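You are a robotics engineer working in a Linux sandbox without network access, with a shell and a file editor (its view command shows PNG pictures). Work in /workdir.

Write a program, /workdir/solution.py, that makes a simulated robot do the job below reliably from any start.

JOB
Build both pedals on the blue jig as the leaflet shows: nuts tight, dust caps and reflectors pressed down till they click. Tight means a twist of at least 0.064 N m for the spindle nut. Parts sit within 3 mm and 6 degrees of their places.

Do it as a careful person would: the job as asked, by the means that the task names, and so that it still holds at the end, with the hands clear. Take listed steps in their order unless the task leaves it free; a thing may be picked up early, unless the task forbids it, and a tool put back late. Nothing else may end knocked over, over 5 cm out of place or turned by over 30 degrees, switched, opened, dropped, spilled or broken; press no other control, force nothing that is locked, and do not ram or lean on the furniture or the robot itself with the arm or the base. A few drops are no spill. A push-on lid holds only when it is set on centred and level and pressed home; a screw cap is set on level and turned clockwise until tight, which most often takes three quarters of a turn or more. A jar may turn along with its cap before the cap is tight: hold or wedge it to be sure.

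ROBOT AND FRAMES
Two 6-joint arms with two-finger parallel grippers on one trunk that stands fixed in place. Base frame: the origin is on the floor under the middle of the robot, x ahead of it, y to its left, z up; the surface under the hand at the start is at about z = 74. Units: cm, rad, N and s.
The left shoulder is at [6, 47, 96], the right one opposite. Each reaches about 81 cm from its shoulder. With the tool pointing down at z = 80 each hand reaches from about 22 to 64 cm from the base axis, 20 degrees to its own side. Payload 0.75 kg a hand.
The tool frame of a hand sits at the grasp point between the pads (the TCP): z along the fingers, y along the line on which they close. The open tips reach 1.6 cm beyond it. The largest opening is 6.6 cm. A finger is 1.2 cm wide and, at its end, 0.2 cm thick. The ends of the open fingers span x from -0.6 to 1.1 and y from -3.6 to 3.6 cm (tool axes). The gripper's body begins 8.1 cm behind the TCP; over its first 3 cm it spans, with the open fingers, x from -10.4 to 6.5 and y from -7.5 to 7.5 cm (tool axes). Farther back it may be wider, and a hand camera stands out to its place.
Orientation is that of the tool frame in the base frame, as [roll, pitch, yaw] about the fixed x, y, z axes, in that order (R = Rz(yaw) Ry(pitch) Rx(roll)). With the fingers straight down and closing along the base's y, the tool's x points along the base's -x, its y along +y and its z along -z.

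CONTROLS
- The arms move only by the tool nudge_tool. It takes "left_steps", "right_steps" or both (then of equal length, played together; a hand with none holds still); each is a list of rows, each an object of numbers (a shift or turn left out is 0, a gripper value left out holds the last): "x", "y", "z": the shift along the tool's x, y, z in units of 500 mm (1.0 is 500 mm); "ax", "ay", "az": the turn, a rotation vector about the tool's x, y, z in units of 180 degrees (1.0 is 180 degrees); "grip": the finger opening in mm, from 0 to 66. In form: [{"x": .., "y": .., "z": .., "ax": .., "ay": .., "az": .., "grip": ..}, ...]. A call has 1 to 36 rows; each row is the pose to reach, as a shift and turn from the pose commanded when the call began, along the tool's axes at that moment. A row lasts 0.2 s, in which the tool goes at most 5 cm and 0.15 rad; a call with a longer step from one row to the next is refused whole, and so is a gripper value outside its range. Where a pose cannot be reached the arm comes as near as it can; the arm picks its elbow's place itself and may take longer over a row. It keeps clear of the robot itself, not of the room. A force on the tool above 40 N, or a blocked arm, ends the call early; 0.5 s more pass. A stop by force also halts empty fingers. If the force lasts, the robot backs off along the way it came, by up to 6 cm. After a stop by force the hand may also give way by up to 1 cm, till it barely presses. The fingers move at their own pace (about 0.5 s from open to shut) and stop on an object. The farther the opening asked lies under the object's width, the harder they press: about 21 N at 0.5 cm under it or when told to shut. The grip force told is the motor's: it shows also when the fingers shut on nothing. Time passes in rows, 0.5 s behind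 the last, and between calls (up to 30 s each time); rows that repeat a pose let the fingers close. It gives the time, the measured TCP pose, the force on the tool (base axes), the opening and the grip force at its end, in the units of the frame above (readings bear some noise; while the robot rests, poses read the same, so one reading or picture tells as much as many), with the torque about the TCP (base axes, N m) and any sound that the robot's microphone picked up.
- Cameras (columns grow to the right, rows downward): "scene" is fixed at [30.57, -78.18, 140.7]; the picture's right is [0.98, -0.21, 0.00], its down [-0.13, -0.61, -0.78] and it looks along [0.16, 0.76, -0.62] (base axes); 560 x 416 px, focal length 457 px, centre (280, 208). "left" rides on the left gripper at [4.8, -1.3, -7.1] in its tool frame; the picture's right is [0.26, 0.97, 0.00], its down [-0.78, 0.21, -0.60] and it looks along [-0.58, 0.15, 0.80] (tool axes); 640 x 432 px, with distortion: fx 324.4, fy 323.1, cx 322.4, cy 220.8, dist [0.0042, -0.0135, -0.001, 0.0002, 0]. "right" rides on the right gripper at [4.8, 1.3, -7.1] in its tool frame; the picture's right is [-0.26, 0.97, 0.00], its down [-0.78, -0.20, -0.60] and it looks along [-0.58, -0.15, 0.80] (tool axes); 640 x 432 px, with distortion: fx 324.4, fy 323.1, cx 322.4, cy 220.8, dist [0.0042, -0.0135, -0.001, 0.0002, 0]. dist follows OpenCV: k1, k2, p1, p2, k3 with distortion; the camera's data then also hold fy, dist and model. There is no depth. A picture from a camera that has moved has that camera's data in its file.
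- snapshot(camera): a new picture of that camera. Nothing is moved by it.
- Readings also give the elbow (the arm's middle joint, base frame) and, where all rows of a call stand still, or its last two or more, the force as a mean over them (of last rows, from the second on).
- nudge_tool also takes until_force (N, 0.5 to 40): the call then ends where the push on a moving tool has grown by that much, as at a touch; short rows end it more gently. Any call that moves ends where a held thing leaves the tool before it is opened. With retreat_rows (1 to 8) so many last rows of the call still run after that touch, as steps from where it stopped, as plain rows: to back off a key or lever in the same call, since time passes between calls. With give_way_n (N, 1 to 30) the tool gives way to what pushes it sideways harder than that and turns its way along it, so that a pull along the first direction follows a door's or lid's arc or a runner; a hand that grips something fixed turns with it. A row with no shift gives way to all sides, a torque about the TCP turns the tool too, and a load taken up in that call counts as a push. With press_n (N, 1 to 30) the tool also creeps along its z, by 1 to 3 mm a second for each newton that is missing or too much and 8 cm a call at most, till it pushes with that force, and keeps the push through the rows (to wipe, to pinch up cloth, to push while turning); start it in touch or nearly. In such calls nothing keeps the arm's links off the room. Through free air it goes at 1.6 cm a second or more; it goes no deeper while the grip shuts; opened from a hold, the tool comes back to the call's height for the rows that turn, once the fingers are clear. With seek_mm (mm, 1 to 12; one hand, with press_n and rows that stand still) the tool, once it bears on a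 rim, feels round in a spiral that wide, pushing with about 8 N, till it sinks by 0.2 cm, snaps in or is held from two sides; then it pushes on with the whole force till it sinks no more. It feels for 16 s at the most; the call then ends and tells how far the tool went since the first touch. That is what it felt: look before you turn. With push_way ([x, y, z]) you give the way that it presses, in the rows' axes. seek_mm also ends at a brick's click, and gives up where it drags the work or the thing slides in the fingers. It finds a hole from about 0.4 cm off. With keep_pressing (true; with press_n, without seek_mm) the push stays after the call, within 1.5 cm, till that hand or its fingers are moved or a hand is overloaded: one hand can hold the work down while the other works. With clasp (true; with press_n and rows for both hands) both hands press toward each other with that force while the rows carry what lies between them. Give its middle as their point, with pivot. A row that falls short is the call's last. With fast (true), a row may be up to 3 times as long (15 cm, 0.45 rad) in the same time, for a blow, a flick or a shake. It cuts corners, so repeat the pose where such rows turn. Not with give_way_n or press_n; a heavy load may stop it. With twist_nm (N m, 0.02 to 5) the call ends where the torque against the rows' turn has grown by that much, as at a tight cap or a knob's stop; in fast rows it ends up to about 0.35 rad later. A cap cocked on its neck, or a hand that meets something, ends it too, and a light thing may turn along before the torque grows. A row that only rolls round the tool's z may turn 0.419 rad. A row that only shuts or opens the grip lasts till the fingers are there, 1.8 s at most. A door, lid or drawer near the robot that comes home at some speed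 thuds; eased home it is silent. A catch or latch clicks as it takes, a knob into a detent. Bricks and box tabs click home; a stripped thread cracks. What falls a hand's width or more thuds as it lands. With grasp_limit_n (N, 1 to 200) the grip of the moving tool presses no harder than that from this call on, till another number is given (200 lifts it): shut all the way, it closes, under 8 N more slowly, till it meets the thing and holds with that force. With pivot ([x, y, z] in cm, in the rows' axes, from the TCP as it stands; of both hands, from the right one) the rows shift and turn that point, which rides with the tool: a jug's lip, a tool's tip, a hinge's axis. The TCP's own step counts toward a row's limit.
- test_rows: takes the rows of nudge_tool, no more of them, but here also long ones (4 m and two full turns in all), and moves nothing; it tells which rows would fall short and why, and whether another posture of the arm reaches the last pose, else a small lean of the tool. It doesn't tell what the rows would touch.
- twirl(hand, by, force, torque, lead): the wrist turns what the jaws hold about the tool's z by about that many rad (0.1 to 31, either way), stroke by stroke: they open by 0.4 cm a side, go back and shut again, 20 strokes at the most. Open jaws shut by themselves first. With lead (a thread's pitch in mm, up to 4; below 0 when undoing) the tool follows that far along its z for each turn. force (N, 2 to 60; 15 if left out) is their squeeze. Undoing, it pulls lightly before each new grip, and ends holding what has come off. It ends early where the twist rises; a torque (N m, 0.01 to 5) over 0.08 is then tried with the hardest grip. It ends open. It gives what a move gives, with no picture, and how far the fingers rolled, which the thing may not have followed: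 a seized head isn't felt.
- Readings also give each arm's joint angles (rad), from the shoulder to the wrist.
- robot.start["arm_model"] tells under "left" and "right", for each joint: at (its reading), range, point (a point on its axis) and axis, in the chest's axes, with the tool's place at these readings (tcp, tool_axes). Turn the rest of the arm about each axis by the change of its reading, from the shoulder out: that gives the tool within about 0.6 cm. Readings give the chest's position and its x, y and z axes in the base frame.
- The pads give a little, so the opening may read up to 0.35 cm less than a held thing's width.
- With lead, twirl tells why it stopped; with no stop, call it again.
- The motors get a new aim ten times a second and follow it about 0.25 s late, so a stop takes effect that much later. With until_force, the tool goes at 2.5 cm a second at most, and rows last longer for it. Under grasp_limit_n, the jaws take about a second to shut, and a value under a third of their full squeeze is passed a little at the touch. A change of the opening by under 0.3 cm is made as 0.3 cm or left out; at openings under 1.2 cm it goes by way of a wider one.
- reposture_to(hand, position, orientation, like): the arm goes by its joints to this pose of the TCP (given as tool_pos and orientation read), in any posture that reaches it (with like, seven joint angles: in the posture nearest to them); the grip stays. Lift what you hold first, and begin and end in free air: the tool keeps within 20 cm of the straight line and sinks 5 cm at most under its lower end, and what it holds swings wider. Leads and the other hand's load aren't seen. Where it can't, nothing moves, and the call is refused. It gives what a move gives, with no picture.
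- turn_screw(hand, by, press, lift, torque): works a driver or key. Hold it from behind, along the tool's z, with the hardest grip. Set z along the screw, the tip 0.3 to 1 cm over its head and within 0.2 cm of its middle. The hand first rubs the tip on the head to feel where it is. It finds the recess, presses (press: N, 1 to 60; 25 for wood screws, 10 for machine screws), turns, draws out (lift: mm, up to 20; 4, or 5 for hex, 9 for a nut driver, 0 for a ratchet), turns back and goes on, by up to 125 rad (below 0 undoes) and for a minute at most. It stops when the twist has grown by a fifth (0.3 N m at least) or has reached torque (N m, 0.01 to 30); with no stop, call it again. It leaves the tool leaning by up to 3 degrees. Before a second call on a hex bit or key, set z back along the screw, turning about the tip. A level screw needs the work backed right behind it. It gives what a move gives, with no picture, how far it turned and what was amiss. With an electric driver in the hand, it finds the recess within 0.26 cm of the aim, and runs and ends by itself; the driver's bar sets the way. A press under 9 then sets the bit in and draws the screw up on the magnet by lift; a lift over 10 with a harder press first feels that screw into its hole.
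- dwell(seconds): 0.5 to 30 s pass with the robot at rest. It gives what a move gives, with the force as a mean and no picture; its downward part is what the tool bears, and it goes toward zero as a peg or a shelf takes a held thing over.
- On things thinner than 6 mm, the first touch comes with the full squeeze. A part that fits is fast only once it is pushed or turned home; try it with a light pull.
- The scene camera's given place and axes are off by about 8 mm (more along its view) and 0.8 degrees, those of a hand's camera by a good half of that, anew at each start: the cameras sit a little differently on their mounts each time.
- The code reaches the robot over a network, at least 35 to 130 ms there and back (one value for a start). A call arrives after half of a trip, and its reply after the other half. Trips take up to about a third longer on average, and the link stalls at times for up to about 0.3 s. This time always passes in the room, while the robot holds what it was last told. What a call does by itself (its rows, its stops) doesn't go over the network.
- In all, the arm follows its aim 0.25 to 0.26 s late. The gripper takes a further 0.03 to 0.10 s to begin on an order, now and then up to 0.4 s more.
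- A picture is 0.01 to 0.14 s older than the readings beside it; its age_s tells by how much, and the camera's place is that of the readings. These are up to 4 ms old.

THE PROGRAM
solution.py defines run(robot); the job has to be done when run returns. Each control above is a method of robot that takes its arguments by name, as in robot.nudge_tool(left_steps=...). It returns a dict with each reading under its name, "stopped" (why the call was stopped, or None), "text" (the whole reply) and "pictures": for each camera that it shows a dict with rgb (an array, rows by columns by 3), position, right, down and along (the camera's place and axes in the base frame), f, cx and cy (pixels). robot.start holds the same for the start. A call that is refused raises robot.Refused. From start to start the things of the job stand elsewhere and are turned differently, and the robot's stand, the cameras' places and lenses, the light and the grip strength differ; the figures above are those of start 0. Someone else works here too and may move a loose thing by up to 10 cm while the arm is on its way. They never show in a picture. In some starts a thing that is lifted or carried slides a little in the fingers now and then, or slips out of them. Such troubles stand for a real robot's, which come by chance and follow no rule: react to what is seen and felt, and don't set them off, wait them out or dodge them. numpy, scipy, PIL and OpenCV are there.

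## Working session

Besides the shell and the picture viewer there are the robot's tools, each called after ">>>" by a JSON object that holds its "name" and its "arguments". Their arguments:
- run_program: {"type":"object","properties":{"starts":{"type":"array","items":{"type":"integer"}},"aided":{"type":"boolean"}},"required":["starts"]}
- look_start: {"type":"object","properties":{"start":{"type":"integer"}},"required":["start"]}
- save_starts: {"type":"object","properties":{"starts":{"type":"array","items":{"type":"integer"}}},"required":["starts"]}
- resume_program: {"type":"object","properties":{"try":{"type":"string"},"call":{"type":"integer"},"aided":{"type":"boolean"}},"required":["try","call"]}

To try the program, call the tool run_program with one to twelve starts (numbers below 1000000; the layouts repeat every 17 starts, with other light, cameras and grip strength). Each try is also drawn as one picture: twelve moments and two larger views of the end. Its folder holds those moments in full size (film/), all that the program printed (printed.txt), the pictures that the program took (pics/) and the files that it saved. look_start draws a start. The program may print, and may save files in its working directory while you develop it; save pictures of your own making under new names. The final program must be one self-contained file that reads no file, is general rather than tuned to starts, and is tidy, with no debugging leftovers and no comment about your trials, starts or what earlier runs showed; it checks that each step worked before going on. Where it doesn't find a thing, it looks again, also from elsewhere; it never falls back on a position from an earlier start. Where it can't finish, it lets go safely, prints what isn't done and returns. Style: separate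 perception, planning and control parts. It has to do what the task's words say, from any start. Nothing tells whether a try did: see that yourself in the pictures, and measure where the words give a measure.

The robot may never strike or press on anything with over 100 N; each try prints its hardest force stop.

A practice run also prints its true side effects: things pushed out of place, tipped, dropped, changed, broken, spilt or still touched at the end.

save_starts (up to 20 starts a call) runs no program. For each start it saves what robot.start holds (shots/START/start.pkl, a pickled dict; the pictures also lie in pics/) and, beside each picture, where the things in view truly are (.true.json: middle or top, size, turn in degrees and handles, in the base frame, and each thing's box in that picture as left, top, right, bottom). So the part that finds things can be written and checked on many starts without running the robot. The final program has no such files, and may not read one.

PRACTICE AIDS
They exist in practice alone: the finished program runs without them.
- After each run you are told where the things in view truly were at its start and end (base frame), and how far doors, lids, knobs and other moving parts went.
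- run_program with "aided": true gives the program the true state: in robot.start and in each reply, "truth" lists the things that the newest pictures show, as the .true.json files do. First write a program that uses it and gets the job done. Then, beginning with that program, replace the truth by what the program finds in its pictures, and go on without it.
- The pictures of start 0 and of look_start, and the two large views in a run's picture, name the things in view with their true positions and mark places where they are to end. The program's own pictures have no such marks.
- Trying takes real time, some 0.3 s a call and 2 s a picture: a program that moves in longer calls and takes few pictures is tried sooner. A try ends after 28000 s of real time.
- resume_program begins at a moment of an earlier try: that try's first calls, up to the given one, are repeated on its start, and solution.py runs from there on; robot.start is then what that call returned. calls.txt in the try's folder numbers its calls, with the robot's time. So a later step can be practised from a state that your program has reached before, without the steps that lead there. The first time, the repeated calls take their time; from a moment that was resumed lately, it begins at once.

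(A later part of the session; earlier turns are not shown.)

```bash
cd /workdir && ls && ls runs | tail -3 && python dev/vs.py 032 3 1 r960 r962 r964 r969 r975
```

```text
dev
mk.sh
pics
runs
shots
solution.py
src
start0
tmp
030_start7
031_start7
032_start7
```

View /workdir/tmp/a.png

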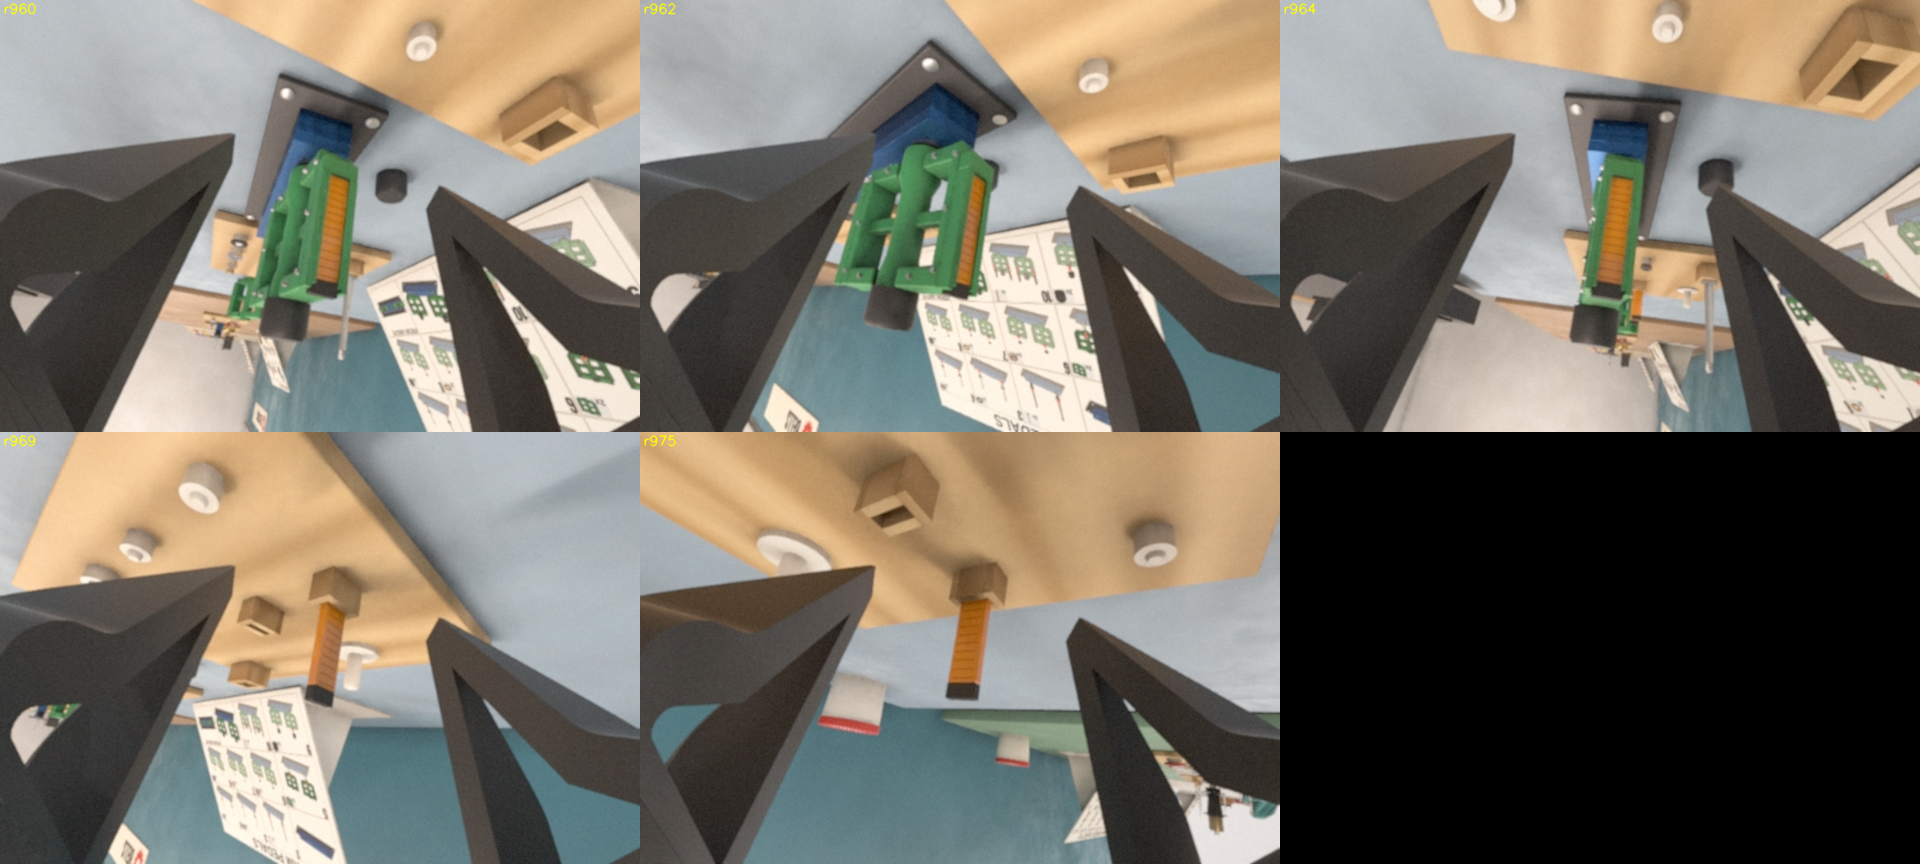

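```bash
cd /workdir && python dev/vs.py 032 3 3 r960:230,120,160,230 r962:230,120,160,230 r964:260,120,160,230; cat dev/e5.py; cat dev/e6.py
```

```text
def apex(d, t, roll=math.pi): return np.array([-.17 + d * math.sin(t), 0, 1.6 - d * math.cos(t)]) if roll else np.array([.82 - d * math.sin(t), 0, 1.6 - d * math.cos(t)])
def press(w, point, newtons):
    h, a = w.h, w.a; q0 = h.joints
    for f in newtons:
        q = h.joints; J = a.kinematics.jacobian(q, point)
        ok = a._send([q + a._band(q, np.sign(-J[2])) - J[2] * f / 100 / a.STIFFNESS] * 2, None, {})
        print('   press', f, 'F', h.force, a.reply['left_torque'], 'at', apply(h.tool.pose, point), 'gap', h.gap, [(k, a.reply[k]) for k in a.reply if not k.startswith(('left', 'right', 'chest', 'clock', 'text', 'stopped', 'pictures', 'truth'))])
        if not ok or any('sound' in k or 'hear' in k for k in a.reply): break
def cap(w):
    h, a, part, sp, body = w.h, w.a, w.p['cap'], w.p['spindle'], w.p['body']; t = 33 * DEG; G = apex(.7, t)
    w.p['nut'].reset(sp, pose([0, 0, 11.7], rz(13 * DEG)), spread(.03, [.5, .5, 20])); body.loosen(spread(0, [0, 0, 8]))
    a.move(shifted(h.tool.pose, [0, 0, 3]), grip=4); w.look([w.jig, sp, body])
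    w.pick(part, np.array([0, 0, 1.3]), G, tool_axes(w.az(part.position, 20), t), 4.2, [[part]], 200, up=3)
    a.move(shifted(h.tool.pose, [0, 0, 2.5]), step=.6); w.look([part]); w.truth('cap'); print(part.pose[:3, 2:].T)
    R = tool_axes(w.az(sp.position, 20), t); c = lambda: apply(part.local, [0, 0, 0])
    tgt = lambda z: pose(apply(sp.pose, [0, 0, z]) - R @ c(), R)
    w.go(shifted(tgt(15), [2, 0, 0]), z=93); see(w, part); a.move(tgt(13.3), step=.5); see(w, part); w.settle(lambda: tgt(13), c(), .08, .3); w.truth('cap')
    for z in (12.4, 12, 11.6, 11.2, 10.8, 10.5):
        a.move(tgt(z), step=.3, free=False); print(z, part.seen_from(sp)[0][:3, 3], h.force); w.truth('cap')
        if h.force[2] > 4: break
    see(w, part)
def cap_on(w):
    h, a, part, sp, body = w.h, w.a, w.p['cap'], w.p['spindle'], w.p['body']
    for f in (5, 10, 15, 20, 25, 30, 35): press(w, apply(part.local, [0, 0, 1.3]), [f]); w.truth('cap')
    see(w, part); press(w, apply(part.local, [0, 0, 1.3]), [0]); a.grip(4); a.move(shifted(h.tool.pose, [0, 0, 3])); w.truth('cap'); part.reset(sp, pose([0, 0, 11]), spread([.05, .05, .3], 2)); see(w, part)
def run(robot): stages(robot, [cap, cap_on], '/workdir/runs/027_start7/ck_nut_tight.pkl')
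def press(w, point, anchor, most=36, step=4, name=None):
    h, a = w.h, w.a; q = h.joints; J = a.kinematics.jacobian(q, point); base = q + a._band(q, np.sign(-J[2])); side = np.zeros(2); heard = False
    cols = J[:2] * [1, 0, 0.15, 0.4, 1, 0]; sw = (cols.T @ np.linalg.inv(cols @ cols.T + np.eye(2))) * np.array([1, 0, 0.15, 0.4, 1, 0])[:, None]
    f = 0
    for k in range(16):
        e = (anchor - apply(h.tool.pose, point))[:2]; side += .7 * e
        if np.hypot(*e) < .25: f += min(step, most - h.force[2])
        ok = a._send([base - J[2] * f / 100 / a.STIFFNESS + sw @ side], None, {}); heard = 'heard' in a.reply
        print('   press %.0f' % f, 'F', h.force, 'off', (apply(h.tool.pose, point) - anchor) * 10, 'gap', h.gap, a.reply.get('heard'))
        if name: w.truth(name)
        if not ok or heard or h.force[2] > most - 1: break
    a.follow([q], free=False); return heard
def cap_on(w):
    h, a, part, sp, body = w.h, w.a, w.p['cap'], w.p['spindle'], w.p['body']; pt = apply(part.local, [0, 0, 1.3])
    press(w, pt, np.r_[apply(w.jig.pose, [0, SOCKET_Y, 0])[:2], apply(h.tool.pose, pt)[2]])
    a.grip(4); a.move(shifted(h.tool.pose, [0, 0, 3])); w.truth('cap'); part.reset(sp, pose([0, 0, 11.1]), spread([.05, .05, .3], 2)); see(w, part)
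def reflector(w, name='reflector 1', end=1):
    h, a, part, sp, body = w.h, w.a, w.p[name], w.p['spindle'], w.p['body']; t = 42 * DEG; G = apex(.6, t, 0)
    yaw = math.atan2(*w.tray.pose[1::-1, 0])
    w.pick(part, np.array([0, 0, 5.7]), G, tool_axes(yaw, t, 0), 2.4, [[w.tray, w.p['reflector 1'], w.p['reflector 2']] if w.p['reflector 1'].parent is w.tray else [w.tray, part]], 200, up=2)
    a.move(shifted(h.tool.pose, [0, 0, 2.5]), step=.6); w.look([part]); w.truth('reflector'); print(part.pose[:3, 2:].T)
    w.end = end * np.sign(body.pose[1, 0])
    w.go(rtgt(w, part, 1.5), z=95); rsee(w, part); a.move(rtgt(w, part, .5), step=.5); rsee(w, part)
def rtgt(w, part, z, bias=0):
    body = w.p['body']; goal = body.pose @ pose([w.end * CHANNEL_X, 0, FRAME_TOP + z]); yaw = math.atan2(goal[1, 0], goal[0, 0]); now = math.atan2(*part.pose[1::-1, 0])
    return w.carry(part, pose(goal[:3, 3] + bias, rz(now + wrap(yaw - now, math.pi))))
def rsee(w, part):
    sp, body = w.p['spindle'], w.p['body']; sp.loosen(spread(0, [.5, .5, 0])); part.loosen(spread(.01, .5)); body.loosen(spread(0.01, [.1, .1, 2]))
    w.look([part], [w.jig, body, w.p['cap']]); loc = part.seen_from(body)[0]; rel = loc[:3, 3] - [w.end * CHANNEL_X, 0, FRAME_TOP]
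    print('     rel mm', rel * 10, part.doubt(body)[:3] * 10, 'tilt', loc[:2, 2] / DEG, 'body', math.atan2(*body.pose[1::-1, 0]) / DEG, 'F', w.h.force); return rel
def reflector_in(w, name='reflector 1'):
    h, a, part, sp, body = w.h, w.a, w.p[name], w.p['spindle'], w.p['body']; bias = np.zeros(3)
    for k in range(10):
        a.move(rtgt(w, part, .4, bias), step=.6, rest=0)
        for deep in (.6, .9):
            a.move(rtgt(w, part, -deep, bias), step=.3, free=False, rest=0)
            if h.force[2] > 3.5: break
        rel = rsee(w, part)
        if rel[2] < -.45: break
        bias[:2] -= (.7 if k == 0 else .4) * (body.pose[:3, :3] @ rel)[:2]
    for z in (-2, -3, -4, -4.8):
        a.move(rtgt(w, part, z), step=.3, free=False); rsee(w, part)
    w.truth('reflector'); a.grip(2); w.truth('reflector'); part.reset(body, pose([w.end * CHANNEL_X, 0, 2.3]), spread([.05, .05, .4], 1)); a.move(shifted(h.tool.pose, [0, 0, 1.5])); rsee(w, part); w.truth('reflector')
def run(robot): stages(robot, [cap_on, reflector, reflector_in], '/workdir/runs/028_start7/ck_cap.pkl')
def tap(w, top, name, t=42 * DEG):
    h, a = w.h, w.a; pt = apex(0, t, 0); R = h.tool.pose[:3, :3]; tgt = lambda z: pose(top() + [0, 0, z] - R @ pt, R)
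    a.move(shifted(h.tool.pose, [0, 0, max(0, top()[2] + 1.2 - apply(h.tool.pose, pt)[2])]), grip=0); a.move(tgt(1)); a.move(tgt(.3), step=.4); w.settle(lambda: tgt(.3), pt, .08, .2); rsee(w, w.p['reflector 1'])
    a.move(tgt(-.3), step=.3, free=False); print(h.force, apply(h.tool.pose, pt) - top())
    press(w, pt, np.r_[top()[:2], apply(h.tool.pose, pt)[2]], step=3, name=name); a.move(tgt(1.5)); w.truth(name); rsee(w, w.p['reflector 1'])
def taps(w):
    w.truth = lambda n: [print('   truth', t['name'], t['centre'], t['yaw'], t['tilt'], t['foot_top_z']) for t in w.robot.snapshot(camera='scene')['truth'] if n in t['name'] and 6 < t['centre'][1] < 15]
    tap(w, lambda: apply(w.p['reflector 1'].pose, [0, 0, 6.2]), 'reflector')
    tap(w, lambda: apply(w.p['cap'].pose, [0, 0, 2]), 'cap'); del w.truth
def run(robot): stages(robot, [taps], '/workdir/runs/029_start7/ck_reflector_in.pkl')
def press(w, point, anchor, most=37, step=4, name=None):
    h, a = w.h, w.a; q = h.joints; J = a.kinematics.jacobian(q, point); side = np.zeros(2); heard = False
    way = apply(w.jig.pose, [0, SOCKET_Y, 1.2]) - anchor; way = unit(way * [.8, .8, 1]); tau = way @ J[:3]; base = q + a._band(q, np.sign(tau))
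    cols = J[:2] * [1, 0, 0.15, 0.4, 1, 0]; sw = (cols.T @ np.linalg.inv(cols @ cols.T + np.eye(2))) * np.array([1, 0, 0.15, 0.4, 1, 0])[:, None]
    f = 0; K = np.array([100.0, 260.0, 285.0, 77.0, 120.0, 10.0])
    for k in range(16):
        e = (anchor - apply(h.tool.pose, point))[:2]; side += .6 * e
        if np.hypot(*e) < .45: f += min(step, most - np.linalg.norm(h.force))
        ok = a._send([base + tau * f / 100 / K + sw @ side], None, {}); heard = 'heard' in a.reply
        print('   press %.0f' % f, 'F', h.force, 'off', (apply(h.tool.pose, point) - anchor) * 10, 'side', side, 'waist', (a.commanded - h.joints)[0] * 1e3, J[:3, 0] @ h.force / 100, a.reply.get('heard'))
        if name: w.truth(name)
        if not ok or heard or np.linalg.norm(h.force) > most - 1: break
    a.follow([q], free=False); return heard
def taps(w):
    w.truth = lambda n: [print('   truth', t['name'], t['centre'], t['yaw'], t['tilt'], t['foot_top_z']) for t in w.robot.snapshot(camera='scene')['truth'] if n in t['name'] and 6 < t['centre'][1] < 15]
    tap(w, lambda: apply(w.p['reflector 1'].pose, [0, 0, 6.2]), 'reflector'); del w.truth
def run(robot): stages(robot, [taps], '/workdir/runs/030_start7/ck_taps.pkl')
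def aim(w, at, azimuth, elevation, dist, roll=0, h=None):
    """tool pose whose camera looks at a point"""
    h = h or w.h; R = tool_axes(azimuth, (90 - elevation - 35 if roll == 0 else 90 - elevation + 35) * DEG, roll); cam = R @ h.mount[:3, 2]
    return pose(at - dist * cam - R @ h.mount[:3, 3], R)
def side(w):
    h, a = w.h, w.a; at = np.array([54.5, 12.3, 83])
    a.move(shifted(h.tool.pose, [0, 6, 4]), grip=6.6)
    for az, el, d in ((-85, 25, 15), (-60, 20, 15), (-105, 25, 15)):
        a.move(aim(w, at, az * DEG, el, d)); w.look([w.jig, w.p['body']])
    for az, el, d in ((-60, 20, 14), (40, 20, 14)):
        a.move(shifted(h.tool.pose, [0, 0, 4])); w.go(aim(w, w.p['reflector 2'].position + [0, 0, 4], az * DEG, el, d), z=92); w.look([w.tray, w.p['reflector 2']])
    w.go(aim(w, np.array([80, -6, 84]), -25 * DEG, 20, 26), z=97); w.look()
def run(robot): stages(robot, [side], '/workdir/runs/031_start7/ck_taps.pkl')
```

View /workdir/tmp/a.png

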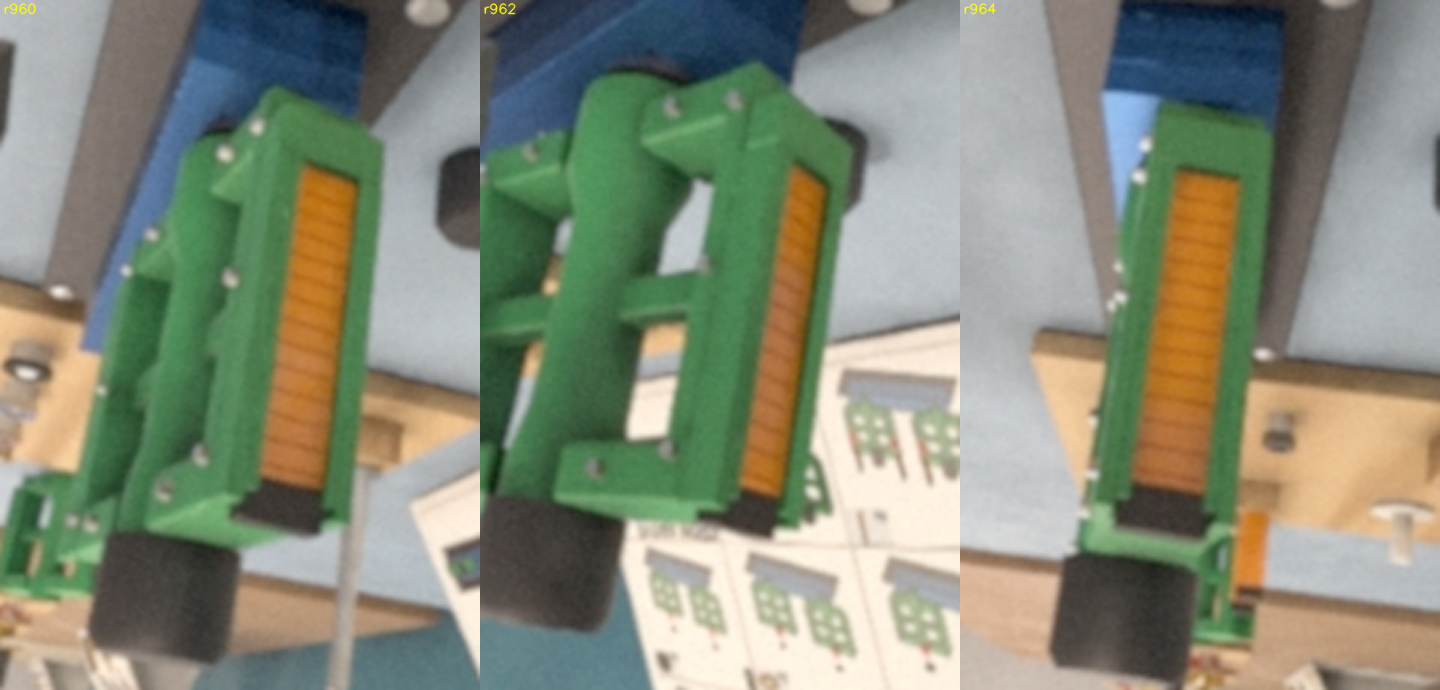

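```bash
cd /workdir && ls runs/029_start7 runs/030_start7 runs/032_start7 | head -60; tail -30 runs/029_start7/printed.txt | cut -c1-220; echo; cut -c1-200 runs/030_start7/printed.txt | head -70
```

```text
runs/029_start7:
calls.txt
ck_cap_on.pkl
ck_reflector.pkl
ck_reflector_in.pkl
film
film.png
pics
printed.txt
rec.pkl
solution.py
v

runs/030_start7:
calls.txt
ck_taps.pkl
film
film.png
pics
printed.txt
rec.pkl
solution.py
v

runs/032_start7:
calls.txt
film
film.png
pics
printed.txt
rec.pkl
solution.py
v
   #821 look  [0.78 0.82]
   truth pedal reflector [57.3, 29.4, 81.0] -97.0 1 [77.9, 84.1]
   truth pedal reflector [58.1, 35.1, 78.5] -97.0 0 [75.4, 81.6]
[[-0.01  0.01  1.  ]
 [57.47 29.53 77.92]]
   #826 look  [0.59 0.67 0.88]
     rel mm [-0.2  -2.27 12.91] [0.34 0.68 0.64] tilt [-0.1   0.82] body -104.5467057444907 F [-0.3 -1.1  1.3]
   #828 look  [0.65 0.72 0.74]
     rel mm [ 1.31 -3.27  3.13] [0.32 0.57 0.58] tilt [-0.12  1.  ] body -104.333613973277 F [ 0.4 -0.4  1.5]
== checkpoint reflector call 828
-- reflector_in
   #832 look  [0.71 0.67 0.71]
     rel mm [ 0.34  0.83 -8.88] [0.16 0.57 0.53] tilt [-0.6   0.04] body -101.11990924719352 F [-2.   2.4  1.5]
   #834 look  [0.81 0.65 0.72]
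     rel mm [ -0.57   0.36 -21.69] [0.14 0.48 0.43] tilt [-0.22  0.06] body -99.00703911757978 F [-3.6  2.6 -0.7]
   #836 look  [0.81 0.59 0.74]
     rel mm [ -0.62  -0.06 -32.28] [0.16 0.43 0.4 ] tilt [0.05 0.06] body -96.85581683001189 F [ 1.5 -0.8  2. ]
   #838 look  [0.81 0.69 0.81]
     rel mm [ -0.53   0.06 -42.03] [0.18 0.42 0.39] tilt [0.04 0.31] body -94.43555229520007 F [-3.9  3.7  1.3]
   #840 look  [0.76 0.61 0.79]
     rel mm [ -0.35   0.09 -48.16] [0.21 0.42 0.39] tilt [ 0.32 -0.15] body -93.57192352648752 F [-3.   3.5  2.1]
   truth pedal reflector [54.3, 12.2, 84.5] -92.0 1 [81.3, 87.6]
   truth pedal reflector [58.1, 35.1, 78.5] -97.0 0 [75.4, 81.6]
   truth pedal reflector [54.4, 12.0, 83.5] -95.0 0 [80.4, 86.6]
   truth pedal reflector [58.1, 35.1, 78.5] -97.0 0 [75.4, 81.6]
   #845 look  [0.89 0.47 0.79]
     rel mm [  0.02   0.02 -58.12] [0.47 0.51 0.59] tilt [0.1  0.12] body -93.46095397284333 F [ 0.6  0.5 -2.8]
   truth pedal reflector [54.4, 12.0, 83.5] -94.0 0 [80.4, 86.6]
   truth pedal reflector [58.1, 35.1, 78.5] -97.0 0 [75.4, 81.6]
== checkpoint reflector_in call 846

-- taps
   #855 settled in 6 [-1.02  0.37 -3.71]
   #856 look  [0.71 0.71 0.77]
     rel mm [ -0.01   0.01 -57.95] [0.48 0.51 0.5 ] tilt [-0.22 -0.01] body -94.13719902531501 F [ 4.7 -4.3 -0.9]
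[-0.4  0.7  4.4] [0.19 0.05 0.05]
   press 3 F [-0.6  1.3  4.9] off [ 1.63  2.85 -0.96] gap 0.0 None
   truth pedal reflector [54.4, 12.2, 83.3] -95.0 2 [80.2, 86.4]
   press 3 F [ 1.8 -0.1  6.3] off [ 1.96  3.43 -1.37] gap 0.0 None
   truth pedal reflector [54.4, 12.3, 83.2] -95.0 2 [80.1, 86.3]
   press 3 F [-0.4  2.4  6.7] off [ 1.61  4.24 -2.39] gap 0.0 None
   truth pedal reflector [54.4, 12.3, 83.2] -95.0 3 [80.0, 86.3]
   press 3 F [1.6 1.4 7.4] off [ 1.83  3.8  -2.38] gap 0.0 None
   truth pedal reflector [54.4, 12.3, 83.2] -95.0 2 [80.1, 86.3]
   press 3 F [1.9 2.  9.5] off [ 2.14  2.83 -2.26] gap 0.0 None
   truth pedal reflector [54.5, 12.2, 83.2] -95.0 2 [80.1, 86.3]
   press 3 F [1.9 2.2 8.4] off [ 2.23  2.63 -2.15] gap 0.0 None
   truth pedal reflector [54.5, 12.2, 83.2] -95.0 2 [80.1, 86.3]
   press 3 F [0.3 2.6 7.9] off [ 2.14  2.35 -1.96] gap 0.0 None
   truth pedal reflector [54.4, 12.1, 83.2] -95.0 2 [80.1, 86.3]
   press 3 F [-0.9  4.7  8.6] off [ 1.31  2.3  -2.29] gap 0.0 None
   truth pedal reflector [54.4, 12.1, 83.2] -95.0 1 [80.1, 86.3]
   press 3 F [ 1.   4.4 10.2] off [ 1.01  1.9  -2.2 ] gap 0.0 None
   truth pedal reflector [54.4, 12.1, 83.2] -95.0 1 [80.1, 86.3]
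   press 6 F [-0.2  6.9 11.8] off [ 0.56  1.   -1.61] gap 0.0 None
   truth pedal reflector [54.3, 12.0, 83.3] -95.0 1 [80.2, 86.4]
   press 9 F [ 0.4  5.5 13.4] off [ 0.46  1.3  -1.81] gap 0.0 None
   truth pedal reflector [54.3, 12.1, 83.2] -95.0 1 [80.1, 86.4]
   press 12 F [ 0.6  4.4 17.1] off [ 0.46  1.41 -1.92] gap 0.0 None
   truth pedal reflector [54.3, 12.1, 83.2] -95.0 1 [80.1, 86.3]
   press 15 F [ 0.   5.8 20.3] off [ 0.45  2.03 -2.23] gap 0.0 None
   truth pedal reflector [54.3, 12.1, 83.2] -95.0 1 [80.1, 86.3]
   press 18 F [ 0.4  7.4 20.8] off [ 0.85  2.1  -2.32] gap 0.0 None
   truth pedal reflector [54.3, 12.1, 83.2] -95.0 1 [80.1, 86.3]
   press 21 F [-2.9  9.6 24.3] off [ 1.02  3.29 -2.64] gap 0.0 None
   truth pedal reflector [54.4, 12.2, 83.2] -95.0 2 [80.1, 86.3]
   press 21 F [ 0.7  8.2 24. ] off [ 2.22  3.13 -2.81] gap 0.0 None
   truth pedal reflector [54.4, 12.2, 83.2] -95.0 2 [80.1, 86.3]
   truth pedal reflector [54.4, 12.0, 83.3] -95.0 0 [80.2, 86.4]
   #893 look  [0.89 0.7  0.75]
     rel mm [  0.08  -0.2  -57.8 ] [0.48 0.52 0.48] tilt [ 0.09 -1.76] body -94.76398609148329 F [ 1.  -1.6 -2.3]
   #898 settled in 2 [ 0.48 -0.17  1.12]
   #899 look  [0.4  0.75 0.82]
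     rel mm [  0.07   0.   -58.4 ] [0.49 0.51 0.39] tilt [ 0.72 -1.15] body -95.0018493755297 F [-1.4  1.5  4.1]
[ 0.9 -1.   6.7] [-0.03 -0.28  0.18]
   press 0 F [ 0.8 -1.2  5.7] off [-0.18 -2.26 -0.02] gap 0.0 None
   truth dust cap [54.4, 7.8, 87.4] -36.0 2 [86.3, 88.5]
   press 3 F [ 1.9 -3.9  9.8] off [-0.38 -1.35 -0.33] gap 0.0 None
   truth dust cap [54.3, 7.8, 87.4] -36.0 1 [86.3, 88.4]
   press 6 F [ 1.2 -2.5 12.5] off [-2.52 -1.55 -0.69] gap 0.0 None
   truth dust cap [54.1, 7.8, 87.4] -36.0 0 [86.3, 88.4]
   press 6 F [-0.7 -2.  12.4] off [-2.62 -1.55 -0.59] gap 0.0 None
   truth dust cap [54.1, 7.8, 87.4] -36.0 0 [86.3, 88.4]
   press 6 F [ 1.8 -3.7 12.7] off [ 0.02 -0.79 -0.33] gap 0.0 None
   truth dust cap [54.4, 7.9, 87.4] -36.0 2 [86.3, 88.5]
   press 9 F [-2.2 -0.1 13.7] off [-0.43  1.1  -1.08] gap 0.0 None
   truth dust cap [54.4, 8.1, 87.3] -36.0 2 [86.3, 88.4]
   #913 heard: snap
   press 12 F [-1.  -1.5 17. ] off [-0.21  0.63 -1.47] gap 0.0 snap
   truth dust cap [54.4, 8.0, 87.3] -36.0 2 [86.2, 88.4]
   truth dust cap [54.0, 7.8, 87.3] -36.0 0 [86.2, 88.3]
   #918 look  [0.62 0.73 0.73]
     rel mm [  0.09   0.05 -58.37] [0.5  0.51 0.39] tilt [ 0.86 -0.9 ] body -95.33430989653826 F [ 1.7 -0.4 -2. ]
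== checkpoint taps call 918
```

```bash
cd /workdir; wc -l src/*.py dev/*.py
```

```text
    85 src/p0_head.py
   105 src/p1_shape.py
    79 src/p2_things.py
   114 src/p3_filter.py
   216 src/p4_view.py
   133 src/p5_hand.py
   137 src/p7_arm.py
    21 dev/an1.py
    13 dev/an2.py
    10 dev/an3.py
    30 dev/an4.py
    16 dev/an5.py
    15 dev/an6.py
    12 dev/an7.py
    18 dev/an8.py
    17 dev/an9.py
    86 dev/base0.py
    73 dev/e0.py
    27 dev/e1.py
    19 dev/e2.py
    31 dev/e3.py
    45 dev/e4.py
    97 dev/e5.py
    13 dev/e6.py
    23 dev/f1.py
    26 dev/f10.py
    20 dev/f2.py
    24 dev/f3.py
    16 dev/f4.py
    29 dev/f5.py
    24 dev/f6.py
    28 dev/f7.py
    28 dev/f8.py
    16 dev/f9.py
    73 dev/geo.py
    21 dev/jigpos.py
    26 dev/k1.py
    18 dev/k2.py
     6 dev/k3.py
     7 dev/k4.py
    18 dev/k5.py
    14 dev/k6.py
    30 dev/lib.py
    45 dev/rec.py
     6 dev/rp.py
    15 dev/sheet.py
    14 dev/t1.py
    21 dev/vs.py
    41 dev/x2.py
    32 dev/x3.py
    26 dev/x4.py
    24 dev/x5.py
    33 dev/x6.py
    40 dev/x7.py
    22 dev/x8.py
    38 dev/x9.py
    16 dev/zoom.py
  2232 total
```

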